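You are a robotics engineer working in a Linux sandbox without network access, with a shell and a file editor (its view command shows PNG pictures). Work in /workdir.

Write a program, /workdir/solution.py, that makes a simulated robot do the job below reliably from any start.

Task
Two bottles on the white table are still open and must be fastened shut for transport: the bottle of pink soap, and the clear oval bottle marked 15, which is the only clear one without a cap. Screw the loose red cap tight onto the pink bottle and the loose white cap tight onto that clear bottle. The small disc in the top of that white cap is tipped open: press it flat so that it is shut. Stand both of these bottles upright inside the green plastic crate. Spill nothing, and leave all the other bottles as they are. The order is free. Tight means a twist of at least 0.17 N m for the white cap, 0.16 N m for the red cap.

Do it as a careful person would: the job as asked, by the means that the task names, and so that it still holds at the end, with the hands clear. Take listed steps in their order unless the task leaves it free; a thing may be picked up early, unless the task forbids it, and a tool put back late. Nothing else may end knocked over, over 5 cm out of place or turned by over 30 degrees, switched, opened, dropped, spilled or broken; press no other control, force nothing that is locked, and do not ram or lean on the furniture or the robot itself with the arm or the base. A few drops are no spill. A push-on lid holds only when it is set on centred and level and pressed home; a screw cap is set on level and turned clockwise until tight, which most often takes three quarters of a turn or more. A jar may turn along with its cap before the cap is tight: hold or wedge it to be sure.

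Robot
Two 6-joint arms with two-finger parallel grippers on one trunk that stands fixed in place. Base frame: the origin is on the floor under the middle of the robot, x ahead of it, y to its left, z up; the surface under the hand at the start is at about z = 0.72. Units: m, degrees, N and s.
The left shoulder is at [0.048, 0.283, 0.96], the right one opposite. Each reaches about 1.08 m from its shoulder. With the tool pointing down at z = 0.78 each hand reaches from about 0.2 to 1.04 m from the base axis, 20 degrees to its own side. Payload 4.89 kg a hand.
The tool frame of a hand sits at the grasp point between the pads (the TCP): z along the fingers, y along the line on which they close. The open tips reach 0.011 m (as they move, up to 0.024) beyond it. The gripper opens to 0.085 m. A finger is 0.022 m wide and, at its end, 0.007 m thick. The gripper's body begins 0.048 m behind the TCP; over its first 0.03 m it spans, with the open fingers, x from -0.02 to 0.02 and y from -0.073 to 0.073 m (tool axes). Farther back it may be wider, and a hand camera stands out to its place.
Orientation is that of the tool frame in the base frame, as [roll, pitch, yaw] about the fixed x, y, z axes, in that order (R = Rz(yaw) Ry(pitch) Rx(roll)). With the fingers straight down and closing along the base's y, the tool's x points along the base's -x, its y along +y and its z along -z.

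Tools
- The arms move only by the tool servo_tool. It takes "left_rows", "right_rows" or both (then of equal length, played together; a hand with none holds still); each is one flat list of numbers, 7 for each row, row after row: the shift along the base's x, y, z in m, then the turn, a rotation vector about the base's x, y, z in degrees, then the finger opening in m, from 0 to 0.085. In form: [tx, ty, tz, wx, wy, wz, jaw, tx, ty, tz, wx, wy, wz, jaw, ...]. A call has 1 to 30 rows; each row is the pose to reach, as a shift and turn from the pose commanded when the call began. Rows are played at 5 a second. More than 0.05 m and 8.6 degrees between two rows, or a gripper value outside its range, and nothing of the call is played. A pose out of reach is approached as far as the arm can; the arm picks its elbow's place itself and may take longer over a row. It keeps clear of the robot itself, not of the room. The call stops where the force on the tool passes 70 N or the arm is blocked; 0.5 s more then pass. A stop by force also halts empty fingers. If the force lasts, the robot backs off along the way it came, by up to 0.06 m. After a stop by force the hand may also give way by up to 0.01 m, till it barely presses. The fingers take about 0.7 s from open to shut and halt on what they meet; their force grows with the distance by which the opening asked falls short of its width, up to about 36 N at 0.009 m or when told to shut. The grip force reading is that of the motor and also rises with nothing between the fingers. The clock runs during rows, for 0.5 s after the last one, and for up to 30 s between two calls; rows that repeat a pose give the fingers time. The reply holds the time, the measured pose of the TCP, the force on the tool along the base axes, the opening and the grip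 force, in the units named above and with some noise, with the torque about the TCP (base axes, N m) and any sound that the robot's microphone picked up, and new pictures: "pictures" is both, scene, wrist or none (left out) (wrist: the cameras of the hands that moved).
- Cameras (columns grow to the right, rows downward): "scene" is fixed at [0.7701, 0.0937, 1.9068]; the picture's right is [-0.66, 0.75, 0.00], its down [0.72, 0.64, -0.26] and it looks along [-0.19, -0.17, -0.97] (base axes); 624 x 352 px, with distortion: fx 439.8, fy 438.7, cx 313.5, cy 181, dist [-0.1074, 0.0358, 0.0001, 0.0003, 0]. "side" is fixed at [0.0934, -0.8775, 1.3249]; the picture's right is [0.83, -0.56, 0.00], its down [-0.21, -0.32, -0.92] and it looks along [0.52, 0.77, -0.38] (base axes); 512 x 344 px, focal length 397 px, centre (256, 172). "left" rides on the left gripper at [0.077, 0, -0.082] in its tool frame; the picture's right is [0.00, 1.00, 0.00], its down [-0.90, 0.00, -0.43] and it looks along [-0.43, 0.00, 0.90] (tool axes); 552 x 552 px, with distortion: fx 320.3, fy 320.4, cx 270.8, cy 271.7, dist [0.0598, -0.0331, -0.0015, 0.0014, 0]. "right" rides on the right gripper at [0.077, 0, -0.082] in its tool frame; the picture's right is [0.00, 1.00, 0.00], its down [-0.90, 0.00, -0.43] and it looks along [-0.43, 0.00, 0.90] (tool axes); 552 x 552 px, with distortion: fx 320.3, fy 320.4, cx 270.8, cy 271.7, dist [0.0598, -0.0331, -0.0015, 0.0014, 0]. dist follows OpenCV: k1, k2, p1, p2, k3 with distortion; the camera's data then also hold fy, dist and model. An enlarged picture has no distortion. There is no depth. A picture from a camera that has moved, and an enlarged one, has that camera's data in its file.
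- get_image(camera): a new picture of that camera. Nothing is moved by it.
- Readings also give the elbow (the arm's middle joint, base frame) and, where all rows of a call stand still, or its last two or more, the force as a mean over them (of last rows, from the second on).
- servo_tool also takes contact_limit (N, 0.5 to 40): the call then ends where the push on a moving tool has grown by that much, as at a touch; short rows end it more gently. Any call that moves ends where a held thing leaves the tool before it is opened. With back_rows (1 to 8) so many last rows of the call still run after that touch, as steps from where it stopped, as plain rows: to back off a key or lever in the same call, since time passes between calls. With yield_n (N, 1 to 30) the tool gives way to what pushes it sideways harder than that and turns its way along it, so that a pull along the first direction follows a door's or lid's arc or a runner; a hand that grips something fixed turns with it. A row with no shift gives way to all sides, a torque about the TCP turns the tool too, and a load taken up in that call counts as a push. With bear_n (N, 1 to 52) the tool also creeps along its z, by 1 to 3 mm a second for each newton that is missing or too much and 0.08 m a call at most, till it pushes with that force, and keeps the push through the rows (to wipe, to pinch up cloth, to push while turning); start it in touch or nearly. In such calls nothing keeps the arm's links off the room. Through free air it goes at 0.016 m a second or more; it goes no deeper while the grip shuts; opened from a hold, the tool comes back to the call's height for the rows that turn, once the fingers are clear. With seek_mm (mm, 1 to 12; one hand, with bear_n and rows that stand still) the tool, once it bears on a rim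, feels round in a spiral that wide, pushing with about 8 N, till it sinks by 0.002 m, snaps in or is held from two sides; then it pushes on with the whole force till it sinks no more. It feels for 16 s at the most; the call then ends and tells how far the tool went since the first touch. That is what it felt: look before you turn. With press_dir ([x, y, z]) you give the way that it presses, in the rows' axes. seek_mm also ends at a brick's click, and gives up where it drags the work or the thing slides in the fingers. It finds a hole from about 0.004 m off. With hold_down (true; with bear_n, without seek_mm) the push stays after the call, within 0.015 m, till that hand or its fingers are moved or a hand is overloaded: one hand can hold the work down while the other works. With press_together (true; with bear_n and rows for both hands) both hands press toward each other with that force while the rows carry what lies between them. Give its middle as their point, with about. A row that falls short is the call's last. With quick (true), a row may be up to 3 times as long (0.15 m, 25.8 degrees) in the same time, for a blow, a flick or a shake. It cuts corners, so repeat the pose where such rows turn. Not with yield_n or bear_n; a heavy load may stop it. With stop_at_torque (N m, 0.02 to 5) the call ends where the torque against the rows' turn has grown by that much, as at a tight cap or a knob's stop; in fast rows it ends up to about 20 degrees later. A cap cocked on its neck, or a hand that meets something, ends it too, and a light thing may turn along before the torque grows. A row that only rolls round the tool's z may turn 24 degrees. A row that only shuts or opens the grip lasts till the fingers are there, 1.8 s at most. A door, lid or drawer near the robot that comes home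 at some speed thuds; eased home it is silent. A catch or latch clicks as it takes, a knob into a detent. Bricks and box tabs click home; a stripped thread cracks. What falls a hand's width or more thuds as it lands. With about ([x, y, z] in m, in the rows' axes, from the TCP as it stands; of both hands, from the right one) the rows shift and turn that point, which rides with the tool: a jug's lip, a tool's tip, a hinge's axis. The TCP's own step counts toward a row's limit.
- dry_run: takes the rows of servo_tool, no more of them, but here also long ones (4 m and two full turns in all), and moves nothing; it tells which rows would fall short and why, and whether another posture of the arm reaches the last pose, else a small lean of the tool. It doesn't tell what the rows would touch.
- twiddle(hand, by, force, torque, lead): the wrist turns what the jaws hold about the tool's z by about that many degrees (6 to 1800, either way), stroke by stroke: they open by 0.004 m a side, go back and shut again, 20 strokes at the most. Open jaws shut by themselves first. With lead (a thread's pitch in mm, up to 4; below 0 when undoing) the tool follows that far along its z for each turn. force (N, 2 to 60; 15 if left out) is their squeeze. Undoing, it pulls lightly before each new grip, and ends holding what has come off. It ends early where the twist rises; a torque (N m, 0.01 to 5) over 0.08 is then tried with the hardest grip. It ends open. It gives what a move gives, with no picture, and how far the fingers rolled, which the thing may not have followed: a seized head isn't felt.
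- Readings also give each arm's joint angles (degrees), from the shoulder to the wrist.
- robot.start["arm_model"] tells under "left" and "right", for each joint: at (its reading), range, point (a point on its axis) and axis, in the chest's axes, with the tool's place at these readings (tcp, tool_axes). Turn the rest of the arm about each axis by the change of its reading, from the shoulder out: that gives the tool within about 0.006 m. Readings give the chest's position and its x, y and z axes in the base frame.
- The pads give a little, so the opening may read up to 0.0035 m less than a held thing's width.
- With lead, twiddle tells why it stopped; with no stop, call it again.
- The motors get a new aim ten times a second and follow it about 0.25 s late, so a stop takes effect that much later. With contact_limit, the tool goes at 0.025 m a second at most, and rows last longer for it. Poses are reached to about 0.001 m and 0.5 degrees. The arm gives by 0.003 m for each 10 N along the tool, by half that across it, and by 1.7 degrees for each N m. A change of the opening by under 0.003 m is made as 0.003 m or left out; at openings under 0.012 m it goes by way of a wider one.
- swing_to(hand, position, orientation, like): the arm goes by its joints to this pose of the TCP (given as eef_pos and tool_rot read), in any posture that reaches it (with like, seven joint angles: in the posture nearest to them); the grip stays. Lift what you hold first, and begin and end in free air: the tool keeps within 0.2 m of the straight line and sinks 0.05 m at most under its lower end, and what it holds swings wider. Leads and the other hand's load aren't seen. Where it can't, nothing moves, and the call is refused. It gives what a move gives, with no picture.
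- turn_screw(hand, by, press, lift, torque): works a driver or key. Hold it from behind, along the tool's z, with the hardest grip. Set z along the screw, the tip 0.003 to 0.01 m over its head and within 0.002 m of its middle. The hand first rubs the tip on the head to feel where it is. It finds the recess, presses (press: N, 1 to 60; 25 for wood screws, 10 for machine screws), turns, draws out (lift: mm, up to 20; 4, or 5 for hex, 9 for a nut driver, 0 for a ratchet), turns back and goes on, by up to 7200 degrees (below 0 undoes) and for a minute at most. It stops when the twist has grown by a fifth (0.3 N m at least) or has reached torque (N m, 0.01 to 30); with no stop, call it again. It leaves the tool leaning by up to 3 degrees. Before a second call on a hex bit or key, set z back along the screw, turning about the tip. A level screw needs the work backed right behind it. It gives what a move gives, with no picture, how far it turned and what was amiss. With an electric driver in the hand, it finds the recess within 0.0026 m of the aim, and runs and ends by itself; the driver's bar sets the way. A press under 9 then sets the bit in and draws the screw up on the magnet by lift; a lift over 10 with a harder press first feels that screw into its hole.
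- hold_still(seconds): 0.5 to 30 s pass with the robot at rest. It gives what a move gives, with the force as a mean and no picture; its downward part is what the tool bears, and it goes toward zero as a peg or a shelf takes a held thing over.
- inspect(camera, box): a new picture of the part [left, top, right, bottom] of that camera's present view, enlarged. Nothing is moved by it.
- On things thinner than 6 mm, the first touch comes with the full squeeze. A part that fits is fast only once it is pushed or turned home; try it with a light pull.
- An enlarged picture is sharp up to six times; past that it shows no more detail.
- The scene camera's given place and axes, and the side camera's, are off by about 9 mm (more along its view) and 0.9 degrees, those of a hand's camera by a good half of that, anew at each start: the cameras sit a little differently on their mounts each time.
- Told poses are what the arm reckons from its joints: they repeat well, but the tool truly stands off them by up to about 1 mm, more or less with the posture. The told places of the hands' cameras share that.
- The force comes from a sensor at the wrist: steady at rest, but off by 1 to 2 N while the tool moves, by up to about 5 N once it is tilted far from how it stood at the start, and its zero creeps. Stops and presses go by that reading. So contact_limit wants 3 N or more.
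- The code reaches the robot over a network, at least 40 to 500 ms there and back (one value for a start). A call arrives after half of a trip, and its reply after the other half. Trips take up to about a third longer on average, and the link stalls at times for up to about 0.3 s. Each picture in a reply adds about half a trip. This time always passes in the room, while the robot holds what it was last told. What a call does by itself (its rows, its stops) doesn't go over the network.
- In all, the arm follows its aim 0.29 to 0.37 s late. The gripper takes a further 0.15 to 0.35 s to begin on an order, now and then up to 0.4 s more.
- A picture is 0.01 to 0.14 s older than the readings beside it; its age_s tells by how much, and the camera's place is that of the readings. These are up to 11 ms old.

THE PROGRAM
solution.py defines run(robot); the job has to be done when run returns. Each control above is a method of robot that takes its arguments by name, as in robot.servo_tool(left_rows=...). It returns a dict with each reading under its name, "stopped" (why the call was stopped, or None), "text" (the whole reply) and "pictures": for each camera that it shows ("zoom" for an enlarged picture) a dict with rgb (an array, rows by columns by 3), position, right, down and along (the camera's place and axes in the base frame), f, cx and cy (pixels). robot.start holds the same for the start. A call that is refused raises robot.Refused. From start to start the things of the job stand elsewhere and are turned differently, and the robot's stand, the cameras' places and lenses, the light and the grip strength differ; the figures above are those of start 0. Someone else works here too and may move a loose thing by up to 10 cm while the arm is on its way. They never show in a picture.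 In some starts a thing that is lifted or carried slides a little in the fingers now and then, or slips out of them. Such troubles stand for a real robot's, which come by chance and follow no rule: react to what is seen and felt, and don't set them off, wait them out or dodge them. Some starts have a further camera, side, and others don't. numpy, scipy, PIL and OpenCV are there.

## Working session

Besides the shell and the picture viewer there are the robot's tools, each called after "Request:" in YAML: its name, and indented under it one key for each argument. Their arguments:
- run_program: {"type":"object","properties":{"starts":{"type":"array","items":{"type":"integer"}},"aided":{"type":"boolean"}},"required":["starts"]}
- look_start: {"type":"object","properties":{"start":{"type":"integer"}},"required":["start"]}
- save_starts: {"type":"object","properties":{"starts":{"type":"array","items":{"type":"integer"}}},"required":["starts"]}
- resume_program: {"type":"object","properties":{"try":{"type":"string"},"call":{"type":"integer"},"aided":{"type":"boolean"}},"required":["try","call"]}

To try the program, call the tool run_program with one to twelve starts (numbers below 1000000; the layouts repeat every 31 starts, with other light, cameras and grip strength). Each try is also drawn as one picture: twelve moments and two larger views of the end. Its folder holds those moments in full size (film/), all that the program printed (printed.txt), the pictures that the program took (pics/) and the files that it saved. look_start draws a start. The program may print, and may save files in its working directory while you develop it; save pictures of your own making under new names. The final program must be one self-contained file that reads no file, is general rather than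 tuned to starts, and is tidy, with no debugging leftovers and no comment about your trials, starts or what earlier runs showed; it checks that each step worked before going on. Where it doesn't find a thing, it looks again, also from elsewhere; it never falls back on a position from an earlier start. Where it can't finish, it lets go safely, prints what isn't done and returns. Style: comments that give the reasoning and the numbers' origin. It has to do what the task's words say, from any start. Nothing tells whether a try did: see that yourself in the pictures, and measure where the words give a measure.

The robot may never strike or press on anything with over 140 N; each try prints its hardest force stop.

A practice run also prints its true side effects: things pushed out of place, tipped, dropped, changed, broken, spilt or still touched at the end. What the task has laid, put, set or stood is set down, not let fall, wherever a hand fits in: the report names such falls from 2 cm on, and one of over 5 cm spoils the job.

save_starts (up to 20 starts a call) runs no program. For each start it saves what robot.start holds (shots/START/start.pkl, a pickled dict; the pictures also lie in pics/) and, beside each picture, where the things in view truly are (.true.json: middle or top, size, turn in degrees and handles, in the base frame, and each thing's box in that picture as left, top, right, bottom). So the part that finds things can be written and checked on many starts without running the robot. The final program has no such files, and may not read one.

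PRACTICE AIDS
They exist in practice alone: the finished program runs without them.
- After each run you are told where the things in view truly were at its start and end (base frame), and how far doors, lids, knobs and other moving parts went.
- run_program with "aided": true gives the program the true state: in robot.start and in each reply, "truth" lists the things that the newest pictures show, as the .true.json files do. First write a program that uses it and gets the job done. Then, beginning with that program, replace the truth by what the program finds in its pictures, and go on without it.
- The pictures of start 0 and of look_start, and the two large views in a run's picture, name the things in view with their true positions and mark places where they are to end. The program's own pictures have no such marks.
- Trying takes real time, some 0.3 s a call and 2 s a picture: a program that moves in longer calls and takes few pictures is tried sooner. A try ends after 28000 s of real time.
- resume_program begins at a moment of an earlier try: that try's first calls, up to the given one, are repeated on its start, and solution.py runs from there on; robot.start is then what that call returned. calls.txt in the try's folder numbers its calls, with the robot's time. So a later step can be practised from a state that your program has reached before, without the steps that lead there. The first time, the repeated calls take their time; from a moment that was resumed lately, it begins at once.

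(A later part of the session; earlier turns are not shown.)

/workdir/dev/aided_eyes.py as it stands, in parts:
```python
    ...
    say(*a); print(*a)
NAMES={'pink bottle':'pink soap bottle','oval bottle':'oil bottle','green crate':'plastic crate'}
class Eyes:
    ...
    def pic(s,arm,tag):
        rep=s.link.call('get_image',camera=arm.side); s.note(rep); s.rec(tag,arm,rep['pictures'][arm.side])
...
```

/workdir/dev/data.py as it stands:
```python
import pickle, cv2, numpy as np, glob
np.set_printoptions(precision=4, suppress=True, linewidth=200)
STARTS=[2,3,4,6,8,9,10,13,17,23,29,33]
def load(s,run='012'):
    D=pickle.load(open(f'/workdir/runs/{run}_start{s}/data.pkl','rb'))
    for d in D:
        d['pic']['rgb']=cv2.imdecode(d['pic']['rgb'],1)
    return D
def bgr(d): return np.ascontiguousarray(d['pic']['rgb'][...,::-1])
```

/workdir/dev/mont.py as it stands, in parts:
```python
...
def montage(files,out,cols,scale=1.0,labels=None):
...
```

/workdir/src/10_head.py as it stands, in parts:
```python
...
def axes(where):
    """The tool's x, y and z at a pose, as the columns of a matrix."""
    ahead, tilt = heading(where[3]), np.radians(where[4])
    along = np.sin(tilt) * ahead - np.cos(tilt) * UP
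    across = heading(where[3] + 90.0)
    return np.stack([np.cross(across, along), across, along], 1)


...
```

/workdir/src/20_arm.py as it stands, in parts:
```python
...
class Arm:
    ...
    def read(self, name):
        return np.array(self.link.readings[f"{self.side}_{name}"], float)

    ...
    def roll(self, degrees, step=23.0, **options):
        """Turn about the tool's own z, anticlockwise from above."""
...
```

View /workdir/dev/m1.png

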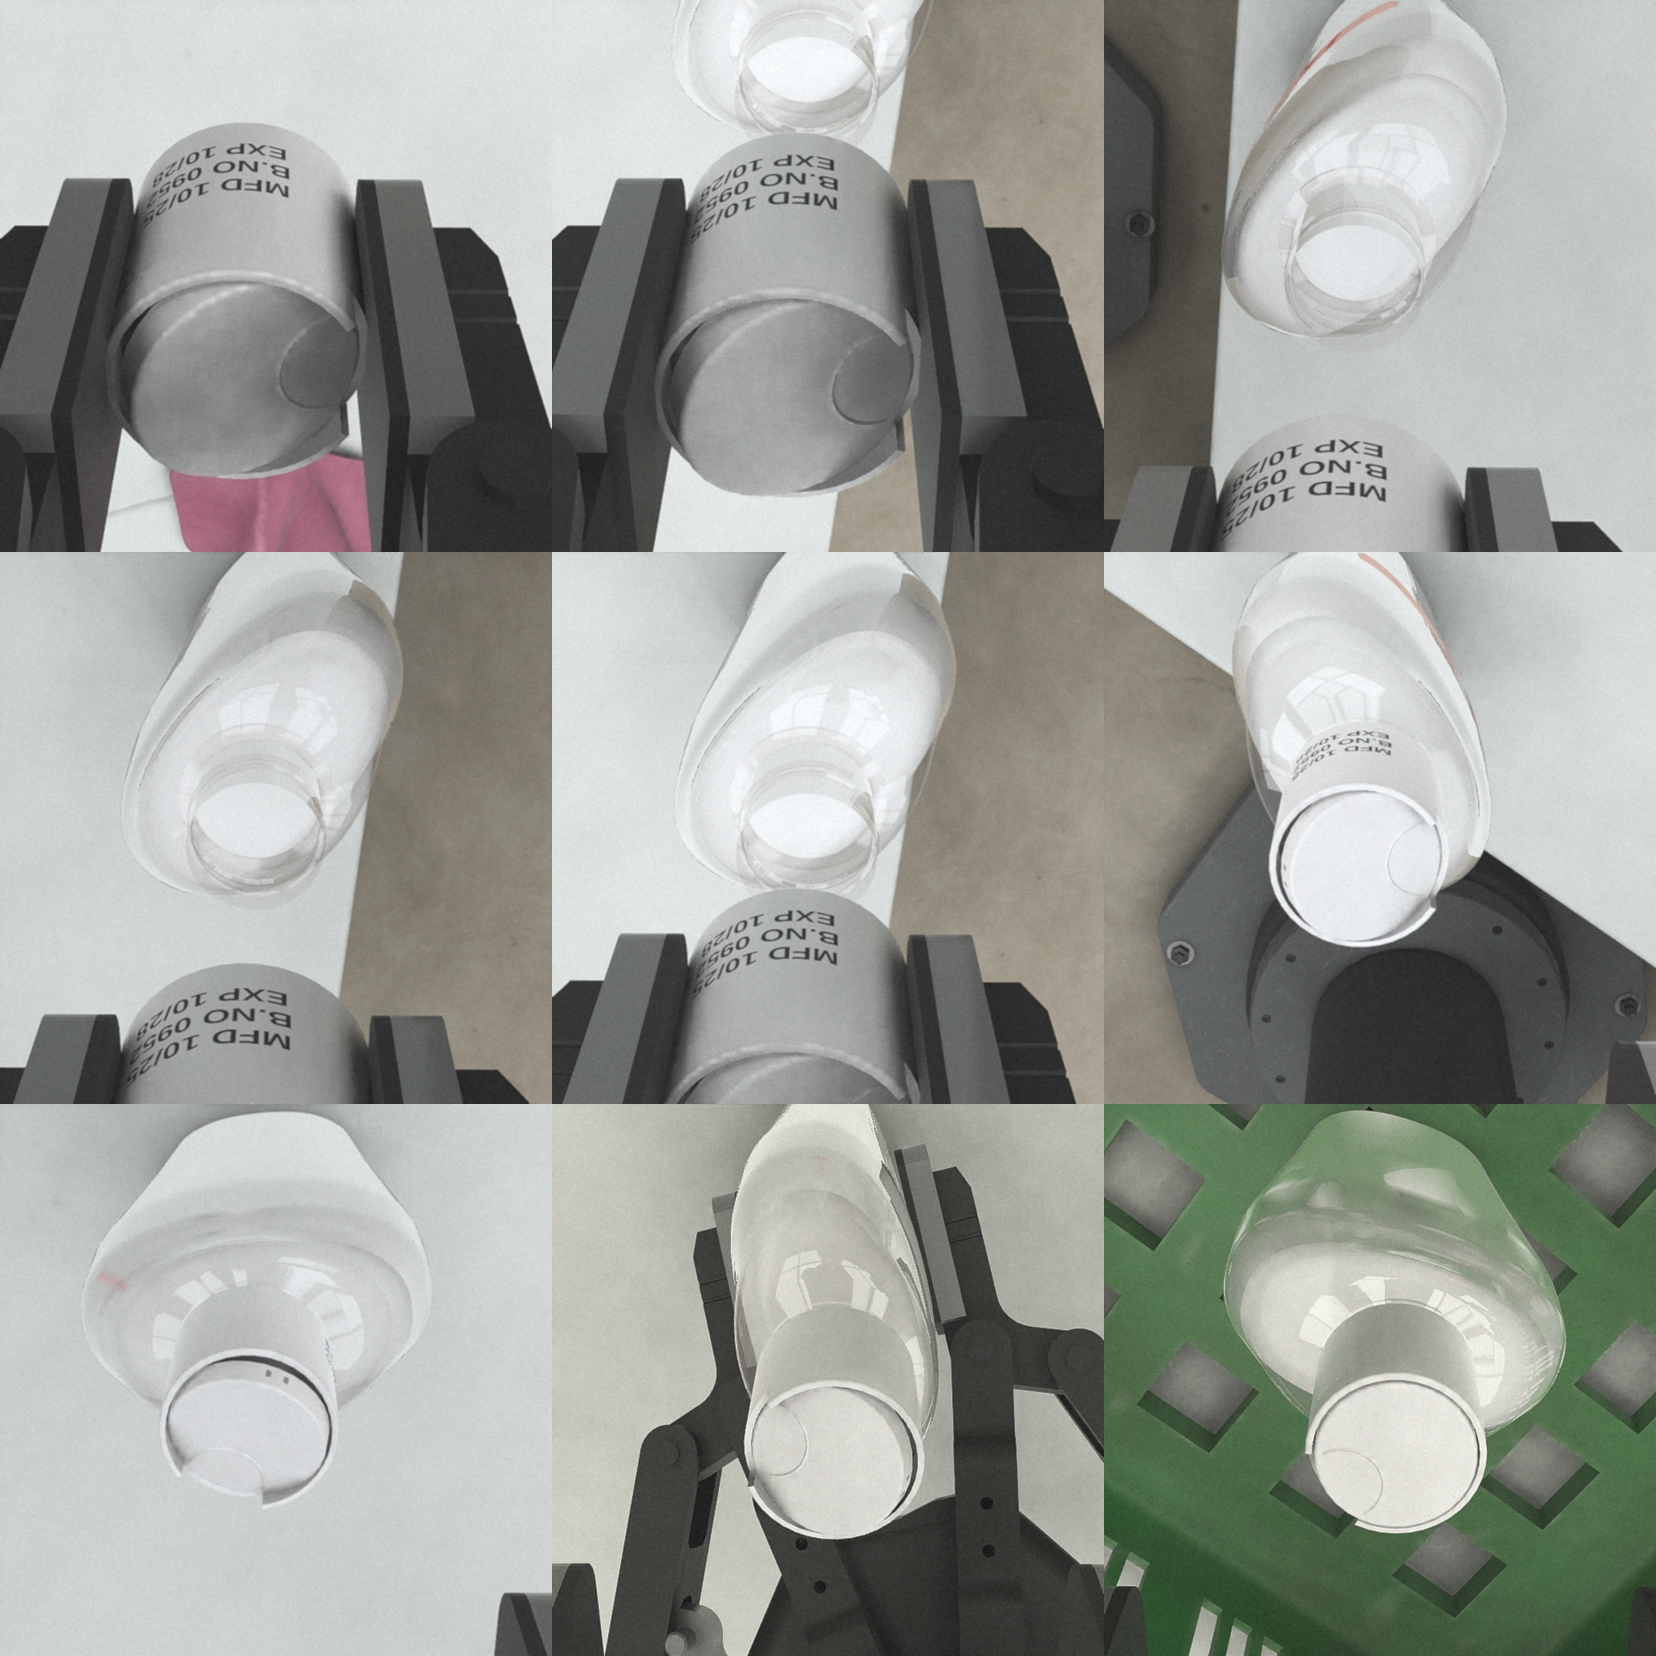

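```bash
cd /workdir; cat > dev/vis.py <<'E'
import cv2, numpy as np
from scipy.optimize import least_squares, minimize
from scipy.spatial.transform import Rotation
UP=np.array([0,0,1.0])
class View:
    def __init__(s,pic,mount=np.zeros(6)):
        s.rgb=pic['rgb']; s.f=pic['f']; s.centre=np.array([pic['cx'],pic['cy']]); s.told=np.array(pic['position']),np.array([pic['right'],pic['down'],pic['along']])
        s.correct(mount); s.maps={}
        if pic.get('dist') is not None:
            K=np.array([[s.f,0,pic['cx']],[0,pic['fy'],pic['cy']],[0,0,1]]); s.rgb=cv2.undistort(s.rgb,K,np.array(pic['dist']))
    def correct(s,m):
        s.eye=s.told[0]+m[:3]@s.told[1]; s.axes=Rotation.from_rotvec(m[3:]).as_matrix()@s.told[1]
    def project(s,X):
        q=(X-s.eye)@s.axes.T; return s.centre+s.f*q[...,:2]/np.maximum(q[...,2:],1e-3)
    def edges(s,blur,sig=1.2,k=4.0,loc=4.0):
        if 0 not in s.maps:
            im=cv2.GaussianBlur(s.rgb.astype(np.float32),(0,0),sig)
            gx,gy=cv2.Sobel(im,-1,1,0),cv2.Sobel(im,-1,0,1)
            xx,yy,xy=(gx*gx).sum(2),(gy*gy).sum(2),(gx*gy).sum(2); m=xx+yy
            den=cv2.GaussianBlur(m,(0,0),loc)+0.5*m+k*np.median(m)+1
            s.maps[0]=np.dstack([xx-yy,2*xy])/den[...,None]
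        blur=round(blur,1)
        if blur not in s.maps: s.maps[blur]=cv2.GaussianBlur(s.maps[0],(0,0),blur)*np.hypot(1,blur/1.4)
        return s.maps[blur]
def outline(rings,eye,n=48,spacing=0.002):
    """rings: h,a,b,crease. returns pairs of points (2,N,3) in the thing's frame"""
    ang=np.arange(n+1)*2*np.pi/n
    P=np.stack([rings[:,1,None]*np.cos(ang),rings[:,2,None]*np.sin(ang),rings[:,0,None]+0*ang],-1)
    N=np.cross(P[:-1,1:]-P[:-1,:-1]+P[1:,1:]-P[1:,:-1],P[1:,:-1]-P[:-1,:-1])
    face=np.einsum('ijk,ijk->ij',N,eye-P[:-1,:-1])>0
    f=np.vstack([np.full(n,eye[2]<rings[0,0]),face,np.full(n,eye[2]>rings[-1,0])])
    keep=(f[:-1]!=f[1:])|((rings[:,3,None]==1)&(f[:-1]|f[1:]))|(rings[:,3,None]==2)
    side=face!=np.roll(face,1,1)
    A=np.vstack([P[:,:-1][keep],P[:-1,:-1][side]]); B=np.vstack([P[:,1:][keep],P[1:,:-1][side]])
    L=np.linalg.norm(B-A,axis=1); c=np.cumsum(L); t=np.arange(spacing/2,c[-1],spacing); i=np.searchsorted(c,t)
    d=(B-A)[i]/L[i,None]; X=B[i]-d*(c[i]-t)[:,None]
    return X,d
def scores(view,rings,foot,frame,shifts,blur_m,spacing=0.002):
    X,d=outline(rings,(view.eye-foot)@frame,spacing=spacing); X=foot+X@frame.T; d=d@frame.T
    u=view.project(X); t=view.project(X+1e-3*d)-u; w=np.linalg.norm(t,axis=1); t=(t[:,0]+1j*t[:,1])**2/w**2
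    blur=max(0.6,blur_m*view.f/np.linalg.norm(X.mean(0)-view.eye))
    U=view.project(X+shifts[:,None]).astype(np.float32)
    E=cv2.remap(view.edges(blur),U[...,0],U[...,1],cv2.INTER_LINEAR)
    w=w*((u>0)&(u<552)).all(1)
    return -(E[...,0]*t.real+E[...,1]*t.imag)@w/max(w.sum(),1e-9)
def grid(r,step):
    a=np.arange(-round(r/step),round(r/step)+1)*step; return np.stack(np.meshgrid(a,a,[0.0]),-1).reshape(-1,3)
def Rz(y): return Rotation.from_euler('z',y,degrees=True).as_matrix()
def fit(views,rings,foot,yaw=0,reach=0.014):
    foot=np.array(foot,float)
    for r,step in ((reach,0.001),(0.0015,0.0003),(0.0004,0.0001)):
        g=grid(r,step); s=sum(scores(v,rings,foot,Rz(yaw),g,0.7*step,0.001) for v in views)/len(views); foot=foot+g[s.argmax()]
    return foot,s.max()
def draw(view,rings,foot,frame=np.eye(3),im=None,col=(0,255,0)):
    im=np.ascontiguousarray(view.rgb[...,::-1]) if im is None else im
    X,d=outline(rings,(view.eye-foot)@frame,spacing=0.0015)
    for p in view.project(foot+X@frame.T): cv2.circle(im,(int(p[0]*16),int(p[1]*16)),14,col,-1,cv2.LINE_AA,4)
    return im
def mm(r): r=np.array(r,float); r[:,:3]/=1000; return r
RED=mm([(0,15,15,1),(18.7,15,15,1)])
def calibrate(sight):
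    """sight: list of (view, pixel, index, z)"""
    n=max(s[2] for s in sight)+1
    def res(p):
        out=[]
        for v,u,i,X in sight:
            v.correct(p[:6]); Y=X+[*p[6+2*i:8+2*i],0] ; out+=list((v.project(Y)-u)*np.linalg.norm(Y-v.eye)/v.f/0.0003)
        return np.r_[out,p[:3]/0.004,p[3:6]/0.008]
    r=least_squares(res,np.zeros(6+2*n),x_scale=1e-3); return r.x,r.fun[:-6]*0.3
E
cat > dev/t1.py <<'E'
import sys; sys.path.insert(0,'dev')
from data import *; from mont import montage; from vis import *
import pickle
out={}; ims=[]
for s in STARTS:
    D=load(s); C=np.array([*D[-1]['truth']['red cap']['centre'][:2],0.72]); sight=[]; sc=[]
    for d in D:
        if d['tag']=='cal':
            v=View(d['pic']); f,q=fit([v],RED,C,reach=0.02); sc.append(q)
            if q>0.3: sight.append((v,v.project(f+0.014*UP),0,C+0.014*UP))
            if s in(2,6): ims.append(draw(v,RED,f))
    p,r=calibrate(sight); out[s]=p[:6]
    print(s,np.round(sc,2),'mount',(p[:3]*1000).round(1),np.degrees(p[3:6]).round(2),'cap',(p[6:]*1000).round(1),'res',np.abs(r).max().round(2))
pickle.dump(out,open('dev/mounts.pkl','wb')); montage(ims,'dev/m1.png',8,0.42)
E
time python3 dev/t1.py
```

```text
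2 [0.81 0.82 0.81 0.76 0.79 0.88 0.96 1.03] mount [-4.2 -0.5 -4.4] [-0.15  0.12  0.14] cap [-0.3  0.5] res 0.27
3 [0.65 0.64 0.61 0.67 0.66 0.74 0.79 1.03] mount [ 0.8  2.8 -6.4] [ 0.04 -0.16  0.68] cap [ 1.3 -0.2] res 0.33
4 [0.93 0.95 0.95 0.93 0.91 1.   1.01 1.06] mount [-4.6  2.  -0.4] [ 0.02  0.65 -0.07] cap [1.2 1. ] res 0.28
6 [0.7  0.73 0.69 0.69 0.76 0.8  0.77 1.03] mount [ 1.6  4.5 -2.7] [ 0.29 -0.16  0.06] cap [-0.1 -0.8] res 0.7
8 [0.78 0.79 0.79 0.78 0.8  0.88 0.74 1.02] mount [-1.2  9.6  0.5] [0.64 0.36 0.12] cap [-1.  -0.2] res 0.52
9 [0.92 0.96 0.95 0.93 0.94 0.99 1.04 1.04] mount [ 4.9 -2.1 -0.9] [0.09 0.34 0.12] cap [1.3 0.1] res 0.17
10 [0.65 0.66 0.66 0.68 0.76 0.69 0.84 1.02] mount [-1.7  1.  -7.3] [-0.12 -0.19 -0.35] cap [-0.7 -2.2] res 0.31
13 [0.71 0.7  0.71 0.72 0.76 0.77 0.96 1.04] mount [-3.5 -3.4 -8.1] [0.04 0.01 0.37] cap [1.2 0.8] res 0.35
17 [0.7  0.71 0.69 0.68 0.74 0.81 0.94 0.97] mount [1.9 0.4 7.1] [ 0.31 -0.43 -0.1 ] cap [-1.5 -0.4] res 0.28
23 [0.94 0.97 0.96 0.94 0.94 0.98 1.02 1.04] mount [-1.4 -2.7 -2.5] [-0.29  0.2  -0.39] cap [-0.4 -2. ] res 0.13
29 [0.87 0.9  0.85 0.87 0.87 0.92 0.79 0.96] mount [-0.   5.   2.4] [ 0.74 -0.29 -0.51] cap [1.6 0.4] res 0.22
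33 [0.64 0.67 0.66 0.65 0.71 0.75 0.89 0.99] mount [-2.4 -0.9 -6.2] [-0.16  0.3  -0.62] cap [0.6 0.6] res 0.32
real	0m9.234s
user	0m8.114s
sys	0m0.588s
```

View /workdir/dev/m1.png

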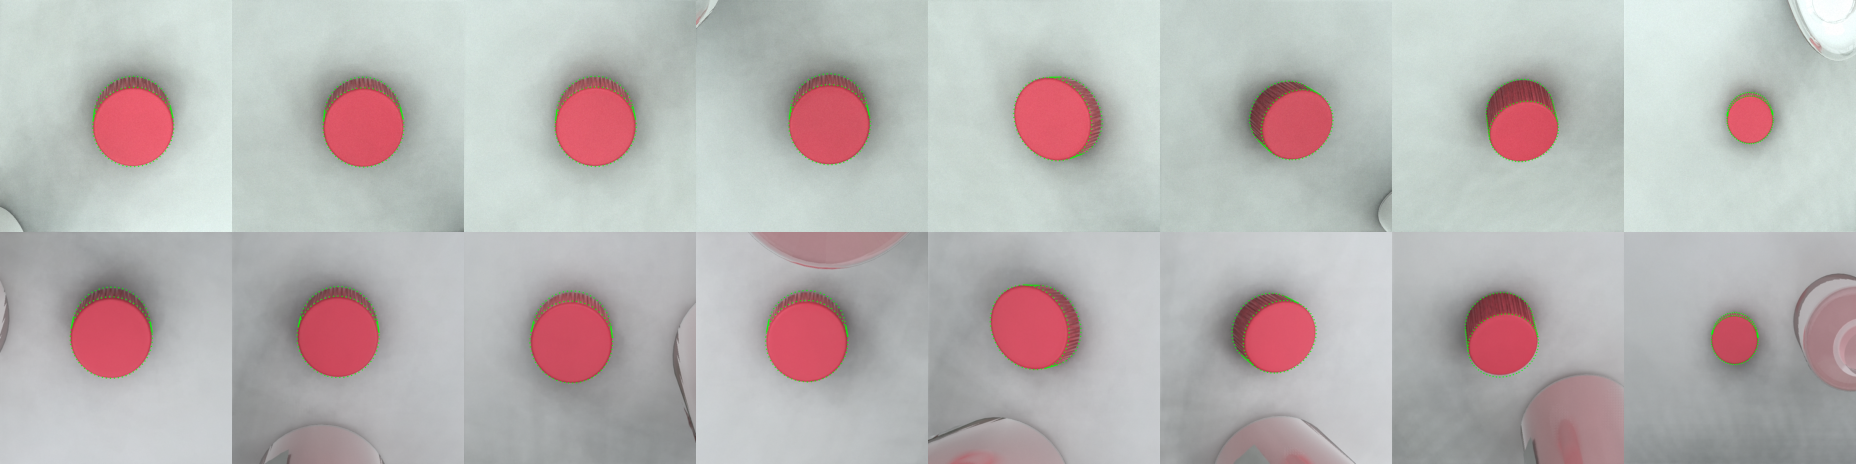

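```bash
cd /workdir; cat > dev/t2.py <<'E'
import sys; sys.path.insert(0,'dev')
from data import *; from mont import montage; from vis import *
M=pickle.load(open('dev/mounts.pkl','rb'))
PINK=mm([(0,28.5,28.5,1),(105,28.5,28.5,1),(124,15.5,15.5,1),(127,12.3,12.3,1),(145,12.3,12.3,2)])
OVAL=mm([(0,24,15,1),(110,32.5,18,0),(132,30,17,0),(137,11,11,1),(154,11,11,2)])
WHITE=mm([(0,12.8,12.8,1),(25,12.8,12.8,1)])
ims=[]
for tag,name,R in (('pink','pink soap bottle',PINK),('oil','oil bottle',OVAL),('wcap','white cap',WHITE)):
  acc=0
  for s in STARTS:
    D=load(s); t=D[-1]['truth'][name]; C=np.array([*t['centre'][:2],0.72]); yaw=t.get('yaw',0)
    V=[View(d['pic'],M[s]) for d in D if d['tag']==tag]
    f,q=fit(V,R,C,yaw,0.004); print(tag,s,((f-C)*1000).round(1),q.round(2))
    rs=np.arange(0.007,0.031,0.0002); H=R[-1,0]; zs=np.arange(H+0.006,H-0.05,-0.0004)
    ang=np.arange(72)*2*np.pi/72; ring=np.stack([np.cos(ang),np.sin(ang),0*ang],1); tan=np.stack([-np.sin(ang),np.cos(ang),0*ang],1)
    for v in V:
        X=f+rs[None,:,None,None]*ring+zs[:,None,None,None]*UP; u=v.project(X); tt=v.project(X+1e-3*tan)-u; tt=tt[...,0]+1j*tt[...,1]; tt=tt**2/abs(tt)**2
        U=u.reshape(-1,72,2).astype(np.float32); E=cv2.remap(v.edges(0.8),U[...,0],U[...,1],cv2.INTER_LINEAR).reshape(u.shape)
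        acc=acc-(E[...,0]*tt.real+E[...,1]*tt.imag).mean(-1)/48
    if s in (4,): ims+=[draw(v,R,f,Rz(yaw)) for v in V[:2]]
  from scipy.ndimage import maximum_filter
  pk=np.argwhere((acc==maximum_filter(acc,5))&(acc>0.12)); print([(round(zs[i]*1000,1),round(rs[j]*1000,1),round(acc[i,j],2)) for i,j in sorted(pk,key=lambda p:-acc[tuple(p)])[:10]])
  ims.append(cv2.resize(cv2.applyColorMap(np.clip(acc/acc.max()*255,0,255).astype(np.uint8),cv2.COLORMAP_JET),(552,552)))
montage(ims,'dev/m1.png',3,1.0)
E
time python3 dev/t2.py 2>&1 | sed 's/np.float64//g'
```

```text
pink 2 [-1.1  0.9  0. ] 0.27
pink 3 [ 1.9 -0.5  0. ] 0.27
pink 4 [2.  0.8 0. ] 0.28
pink 6 [-1.5 -0.4  0. ] 0.24
pink 8 [-0.3 -0.9  0. ] 0.23
pink 9 [ 0.1 -0.4  0. ] 0.26
pink 10 [ 0.3 -1.7  0. ] 0.23
pink 13 [1.5 1.  0. ] 0.25
pink 17 [-0.4 -0.9  0. ] 0.22
pink 23 [ 0.4 -2.1  0. ] 0.24
pink 29 [ 1.4 -0.5  0. ] 0.26
pink 33 [-0.4  1.   0. ] 0.26
[((99.4), (27.4), (0.48)), ((125.4), (11.0), (0.45)), ((97.4), (28.2), (0.44)), ((127.8), (14.8), (0.35)), ((128.2), (9.8), (0.34)), ((120.6), (12.8), (0.33)), ((132.2), (13.0), (0.33)), ((125.8), (15.4), (0.32)), ((135.4), (11.2), (0.3)), ((147.0), (11.2), (0.24))]
oil 2 [-0.8  1.6  0. ] 0.23
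oil 3 [0.4 0.1 0. ] 0.25
oil 4 [0.7 1.7 0. ] 0.28
oil 6 [ 1.6 -0.4  0. ] 0.26
oil 8 [-0.8  0.5  0. ] 0.24
oil 9 [ 1.6 -0.5  0. ] 0.26
oil 10 [-1.2 -1.7  0. ] 0.25
oil 13 [1.2 0.5 0. ] 0.28
oil 17 [-1.9  0.6  0. ] 0.24
oil 23 [-0.1 -0.8  0. ] 0.25
oil 29 [0.4 0.5 0. ] 0.27
oil 33 [0.3 1.4 0. ] 0.23
[((146.4), (10.2), (0.38)), ((148.0), (9.8), (0.38)), ((136.0), (10.8), (0.33)), ((142.0), (11.0), (0.32)), ((138.0), (10.0), (0.31)), ((134.0), (10.2), (0.31)), ((142.8), (9.0), (0.3)), ((139.6), (11.6), (0.3)), ((140.8), (9.4), (0.28)), ((142.4), (12.6), (0.27))]
wcap 2 [-0.4  0.4  0. ] 0.54
wcap 3 [ 1.3 -0.3  0. ] 0.52
wcap 4 [1.6 1.  0. ] 0.55
wcap 6 [ 0.2 -1.8  0. ] 0.51
wcap 8 [-1.3 -0.4  0. ] 0.53
wcap 9 [1.1 0.3 0. ] 0.59
wcap 10 [-0.3 -1.6  0. ] 0.57
wcap 13 [0.9 0.7 0. ] 0.53
wcap 17 [-1.3 -0.4  0. ] 0.55
wcap 23 [ 0.2 -1.7  0. ] 0.51
wcap 29 [1.9 0.3 0. ] 0.49
wcap 33 [0.8 0.7 0. ] 0.51
[((26.6), (11.8), (0.77)), ((1.8), (12.8), (0.47)), ((13.4), (15.0), (0.42)), ((9.8), (8.2), (0.2)), ((-21.4), (25.0), (0.12)), ((7.4), (21.0), (0.12))]
real	0m32.246s
user	0m30.469s
sys	0m2.160s
```

View /workdir/dev/m1.png

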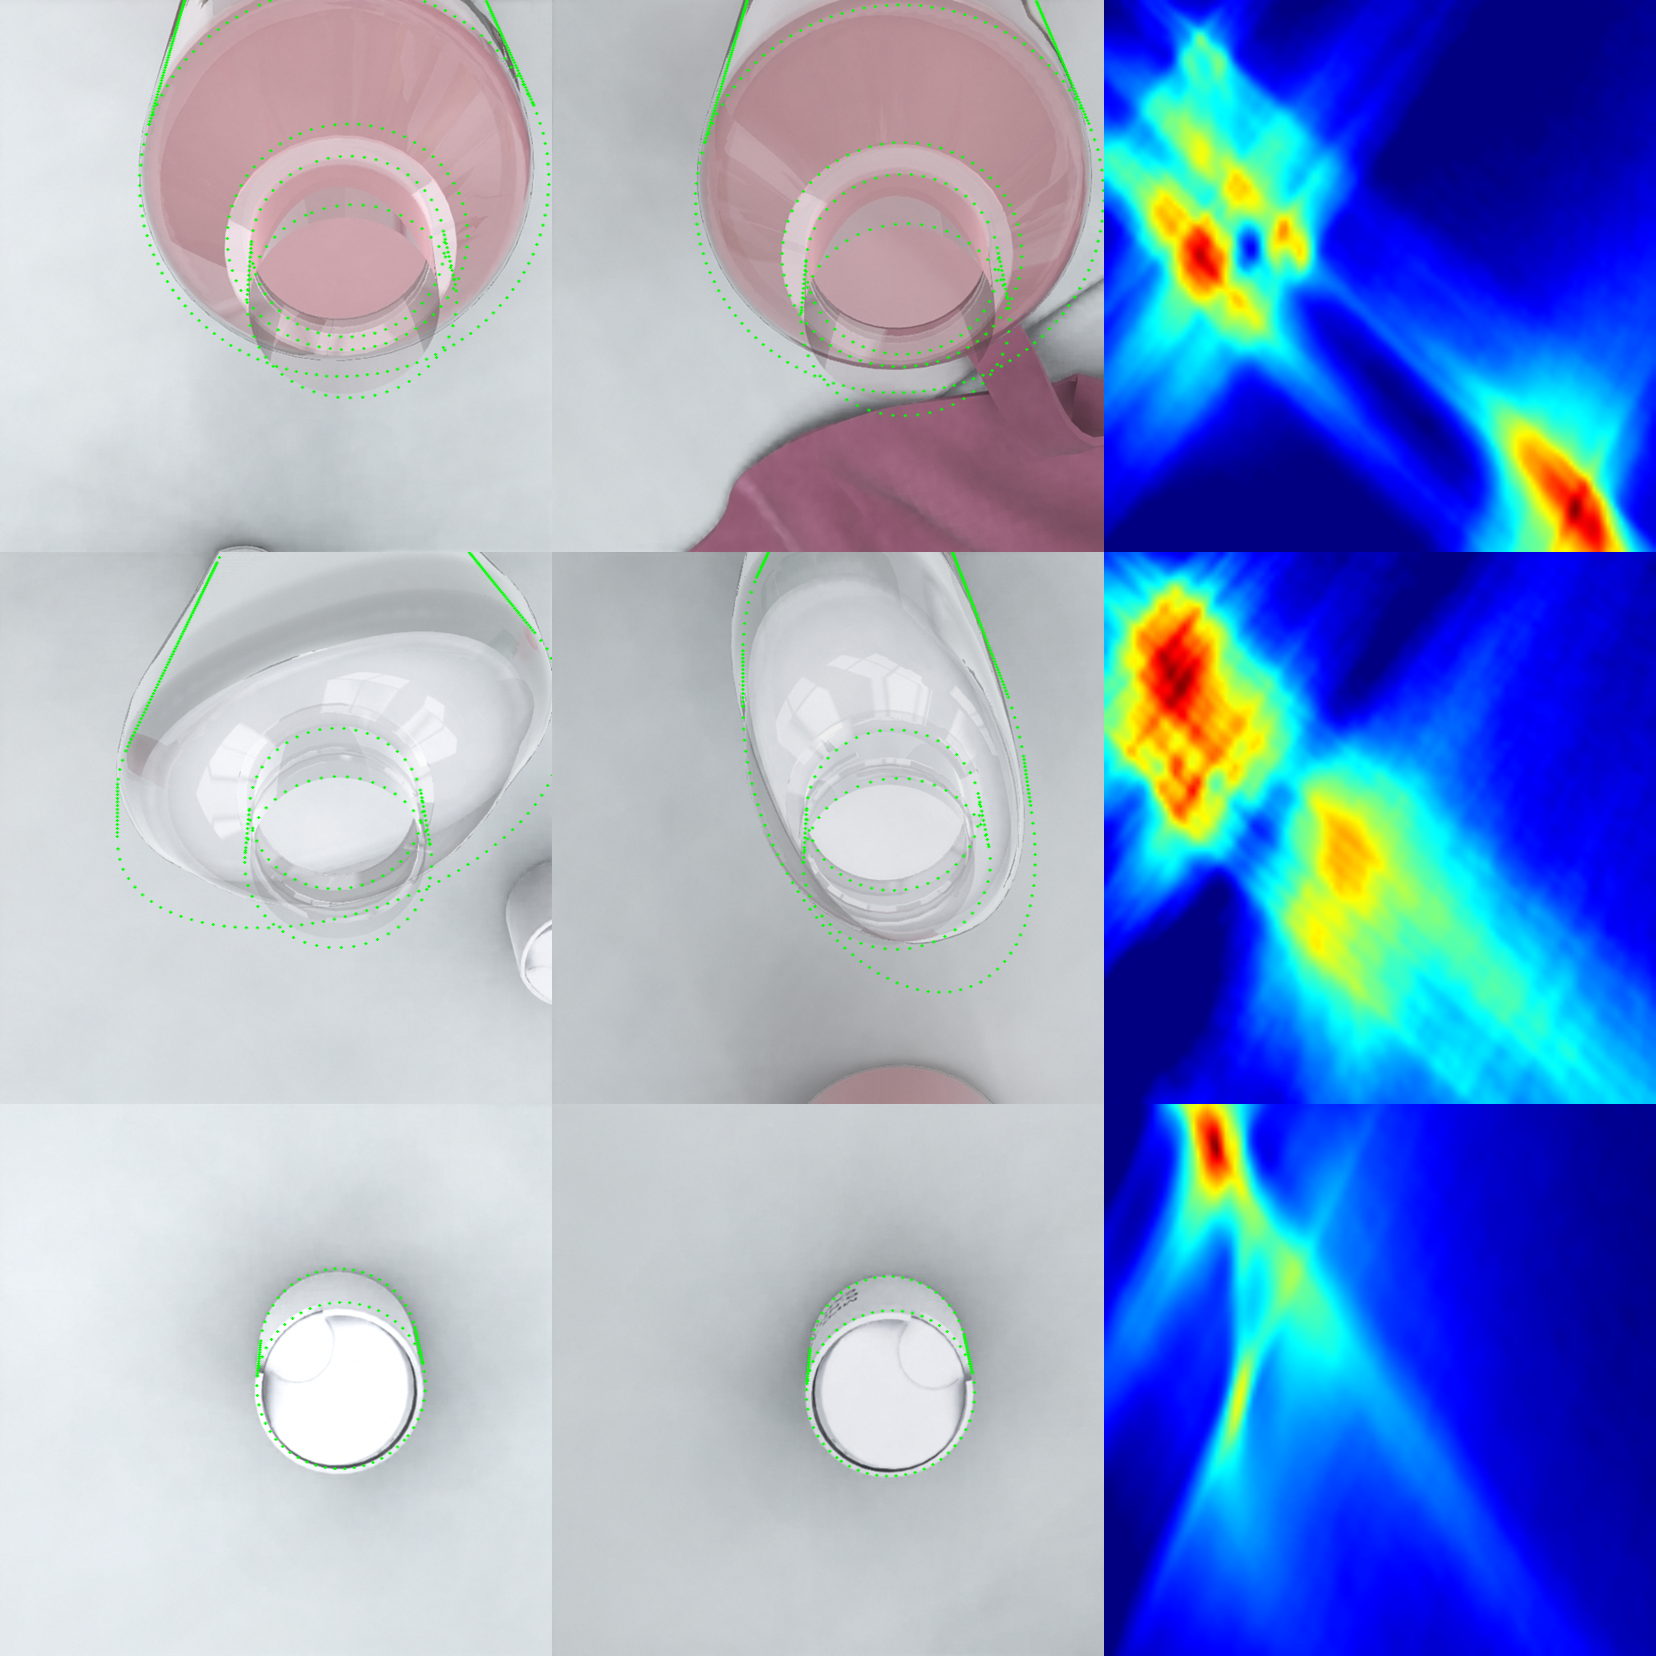

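```bash
cd /workdir; cat >> dev/vis.py <<'E'
def fit3(v,rings,foot,frame,reach=0.012,deep=0.012):
    foot=np.array(foot,float); mid=foot+frame@[0,0,rings[-1,0]*0.8]; ray=(mid-v.eye)/np.linalg.norm(mid-v.eye); a=np.cross(ray,v.axes[1]); a/=np.linalg.norm(a); B=np.array([a,np.cross(ray,a),ray])
    for r,step,dz in ((reach,0.001,np.linspace(-deep,deep,5)),(0.0015,0.0003,np.linspace(-0.004,0.004,5)),(0.0004,0.0001,np.linspace(-0.0014,0.0014,5))):
        g=(grid(r,step)[None]+dz[:,None,None]*UP).reshape(-1,3)@B; s=scores(v,rings,foot,frame,g,0.7*step,0.002 if step>5e-4 else 0.001); foot=foot+g[s.argmax()]
    return foot,s.max()
E
python3 - <<'E'
import re
s=open('/workdir/dev/vis.py').read()
s=s.replace('''    ang=np.arange(n+1)*2*np.pi/n
    P=np.stack([rings[:,1,None]*np.cos(ang),rings[:,2,None]*np.sin(ang),rings[:,0,None]+0*ang],-1)
''','''    ang=np.arange(n+1)*2*np.pi/n
    P=np.stack([rings[:,1,None]*np.cos(ang),rings[:,2,None]*np.sin(ang),rings[:,0,None]+0*ang],-1)
    mark=rings[:,3]==3; Q=P[mark][(eye[2]>rings[mark,0]+0.02)]; P=P[~mark]; rings=rings[~mark]
''').replace('''A=np.vstack([P[:,:-1][keep],P[:-1,:-1][side]]); B=np.vstack([P[:,1:][keep],P[1:,:-1][side]])''','''A=np.vstack([P[:,:-1][keep],P[:-1,:-1][side],Q[:,:-1].reshape(-1,3)]); B=np.vstack([P[:,1:][keep],P[1:,:-1][side],Q[:,1:].reshape(-1,3)])''')
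s=s.replace("    w=w*((u>0)&(u<552)).all(1)\n","    w=w*((u>0)&(u<552)).all(1)\n    if TOTAL: return -(E[...,0]*t.real+E[...,1]*t.imag)@w/w.max()\n").replace("UP=np","TOTAL=False\nUP=np")
open('/workdir/dev/vis.py','w').write(s)
E
cat > dev/t3.py <<'E'
import sys; sys.path.insert(0,'dev')
from data import *; from mont import montage; from vis import *
M=pickle.load(open('dev/mounts.pkl','rb'))
which=sys.argv[1]
def pink(p): return mm([(99.4+p[8],27.4+p[9],27.4+p[9],3),(126+p[10],15.2+p[11],15.2+p[11],3),(125.4+p[12],11+p[13],11+p[13],3),(0,27.5+p[0],27.5+p[0],1),(4,28.4,28.4,0),(98+p[1],28.4,28.4,0),(107+p[2],24+p[3],24+p[3],0),(120+p[4],12.5+p[5],12.5+p[5],0),(126,11.3+p[6],11.3+p[6],0),(145,11.3+p[7],11.3+p[7],2)])
def oval(p): return mm([(136+p[14],10.6+p[15],10.6+p[15],3),(146.4+p[16],10.2+p[17],10.2+p[17],3),(0,22+p[0],13.5+p[1],1),(45,27+p[2],15+p[3],0),(85,31.5+p[4],17+p[5],0),(105+p[6],32.5,18,0),(117,31+p[7],17+p[8],0),(126,24+p[9],15+p[10],0),(132+p[11],11.5,11.5,0),(135,10.6+p[12],10.6+p[12],0),(154,10.4+p[13],10.4+p[13],2)])
shape,n,tag,name,g={'pink':(pink,14,'pink','pink soap bottle','glance pink bottle'),'oval':(oval,18,'oil','oil bottle','glance oval bottle')}[which]
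V=[]
for s in STARTS[::2]:
    D=load(s); t=D[-1]['truth'][name]; C=np.array([*t['centre'][:2],0.72])
    V+=[[View(d['pic'],M[s]),C,Rz(t['yaw'])] for d in [d for d in D if d['tag']==tag][:3]+[d for d in D if d['tag']==tag+'full']]
for s in (101,103,105,106,109,110):
    D=load(s,'016')
    for d in D:
        if d['tag'].startswith(g) and d['side']=='left' and (d['rot'][2,2]>-0.7 or not d['tag'].endswith('capped') and len(V)%2):
            t=d['truth'][name]; V.append([View(d['pic']),np.array([*t['centre'][:2],0.72]),Rz(t['yaw'])])
print(len(V)); p=np.zeros(n)
def total(p,blur): R=shape(p); return np.mean([scores(v,R,f,F,np.zeros((1,3)),blur,0.001)[0] for v,f,F in V])
for it,(step,blur) in enumerate(((1.5,0.0007),(1.0,0.0005),(0.6,0.0004),(0.4,0.0003),(0.25,0.0002),(0.2,0.0002))):
    for x in V:
        x[1],q=fit3(x[0],shape(p),x[1],x[2],0.01 if it==0 else 0.002,0.008 if it==0 else 0.002); x[0].maps={0:x[0].maps[0]}
    best=total(p,blur)
    for rep in range(2):
      for k in range(n):
        for d in (step,-step):
            while True:
                q=p.copy(); q[k]+=d; t=total(q,blur)
                if t>best+1e-4: p,best=q,t
                else: break
    print(it,round(best,3),p.round(1),flush=True)
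print((shape(p)*[1000,1000,1000,1]).round(1).tolist())
montage([draw(v,shape(p),f,F) for v,f,F in (V[0],V[1],V[5],V[10],V[3],V[-1],V[-2],V[-3],V[-4])],f'dev/m_{which}.png',3,1.0)
E
(python3 dev/t3.py pink > /tmp/pink.txt &  python3 dev/t3.py oval > /tmp/oval.txt; wait); cat /tmp/pink.txt /tmp/oval.txt
```

```text
35
0 1.112 [ 0.  -1.5  0.   0.   1.5  0.   0.   0.   0.   0.   0.   0.  -1.5  0. ]
1 0.957 [ 0.  -1.5  0.   0.   0.5  0.  -1.   0.   0.   0.   0.   0.  -1.5  0. ]
2 0.895 [ 0.  -1.5  0.   0.  -0.1  0.  -0.4  0.  -1.8  0.6  0.   0.  -1.5  0. ]
3 0.832 [ 0.  -1.1 -0.4  0.  -0.1  0.  -0.4  0.  -1.8  0.6  0.   0.  -0.7  0.4]
4 0.762 [ 0.  -1.4 -0.4  0.  -0.4  0.  -0.6  0.  -1.8  0.6 -0.2 -0.2 -0.5  0.4]
5 0.785 [ 0.  -1.8 -0.8  0.  -0.6  0.  -0.6  0.  -2.   0.6 -0.2 -0.2 -0.5  0.4]
[[97.4, 28.0, 28.0, 3.0], [125.8, 15.0, 15.0, 3.0], [125.0, 11.4, 11.4, 3.0], [0.0, 27.5, 27.5, 1.0], [4.0, 28.4, 28.4, 0.0], [96.2, 28.4, 28.4, 0.0], [106.2, 24.0, 24.0, 0.0], [119.4, 12.5, 12.5, 0.0], [126.0, 10.6, 10.6, 0.0], [145.0, 11.3, 11.3, 2.0]]
35
0 0.891 [ 1.5  0.   0.   0.   0.   0.  -1.5 -1.5  0.   1.5 -1.5  0.   0.   0.  -1.5  0.   0.   0. ]
1 0.78 [ 1.5  0.   0.   0.   0.   0.  -1.5 -1.5  0.   1.5 -1.5  0.   0.   0.  -1.5  0.   0.   0. ]
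2 0.728 [ 1.5  0.   0.6 -0.6  0.   0.6 -0.9 -0.9  0.   1.5 -2.1  0.   0.   0.  -1.5  0.   0.6  0.6]
3 0.672 [ 1.1  0.   0.6 -0.2  0.   0.6 -1.3 -0.9  0.   1.5 -2.1  0.   0.   0.  -1.5  0.   0.6  0.6]
4 0.618 [ 1.4  0.   0.6  0.1  0.   0.6 -1.3 -0.6  0.   1.5 -2.1  0.  -0.2  0.  -1.5  0.   0.6  0.6]
5 0.626 [ 1.4  0.   0.4  0.1  0.   0.6 -1.1 -0.6  0.   1.5 -2.1  0.  -0.2  0.  -1.3 -0.2  0.6  0.6]
[[134.7, 10.4, 10.4, 3.0], [147.0, 10.8, 10.8, 3.0], [0.0, 23.4, 13.5, 1.0], [45.0, 27.4, 15.0, 0.0], [85.0, 31.5, 17.6, 0.0], [103.9, 32.5, 18.0, 0.0], [117.0, 30.4, 17.0, 0.0], [126.0, 25.5, 12.9, 0.0], [132.0, 11.5, 11.5, 0.0], [135.0, 10.4, 10.4, 0.0], [154.0, 10.4, 10.4, 2.0]]
```

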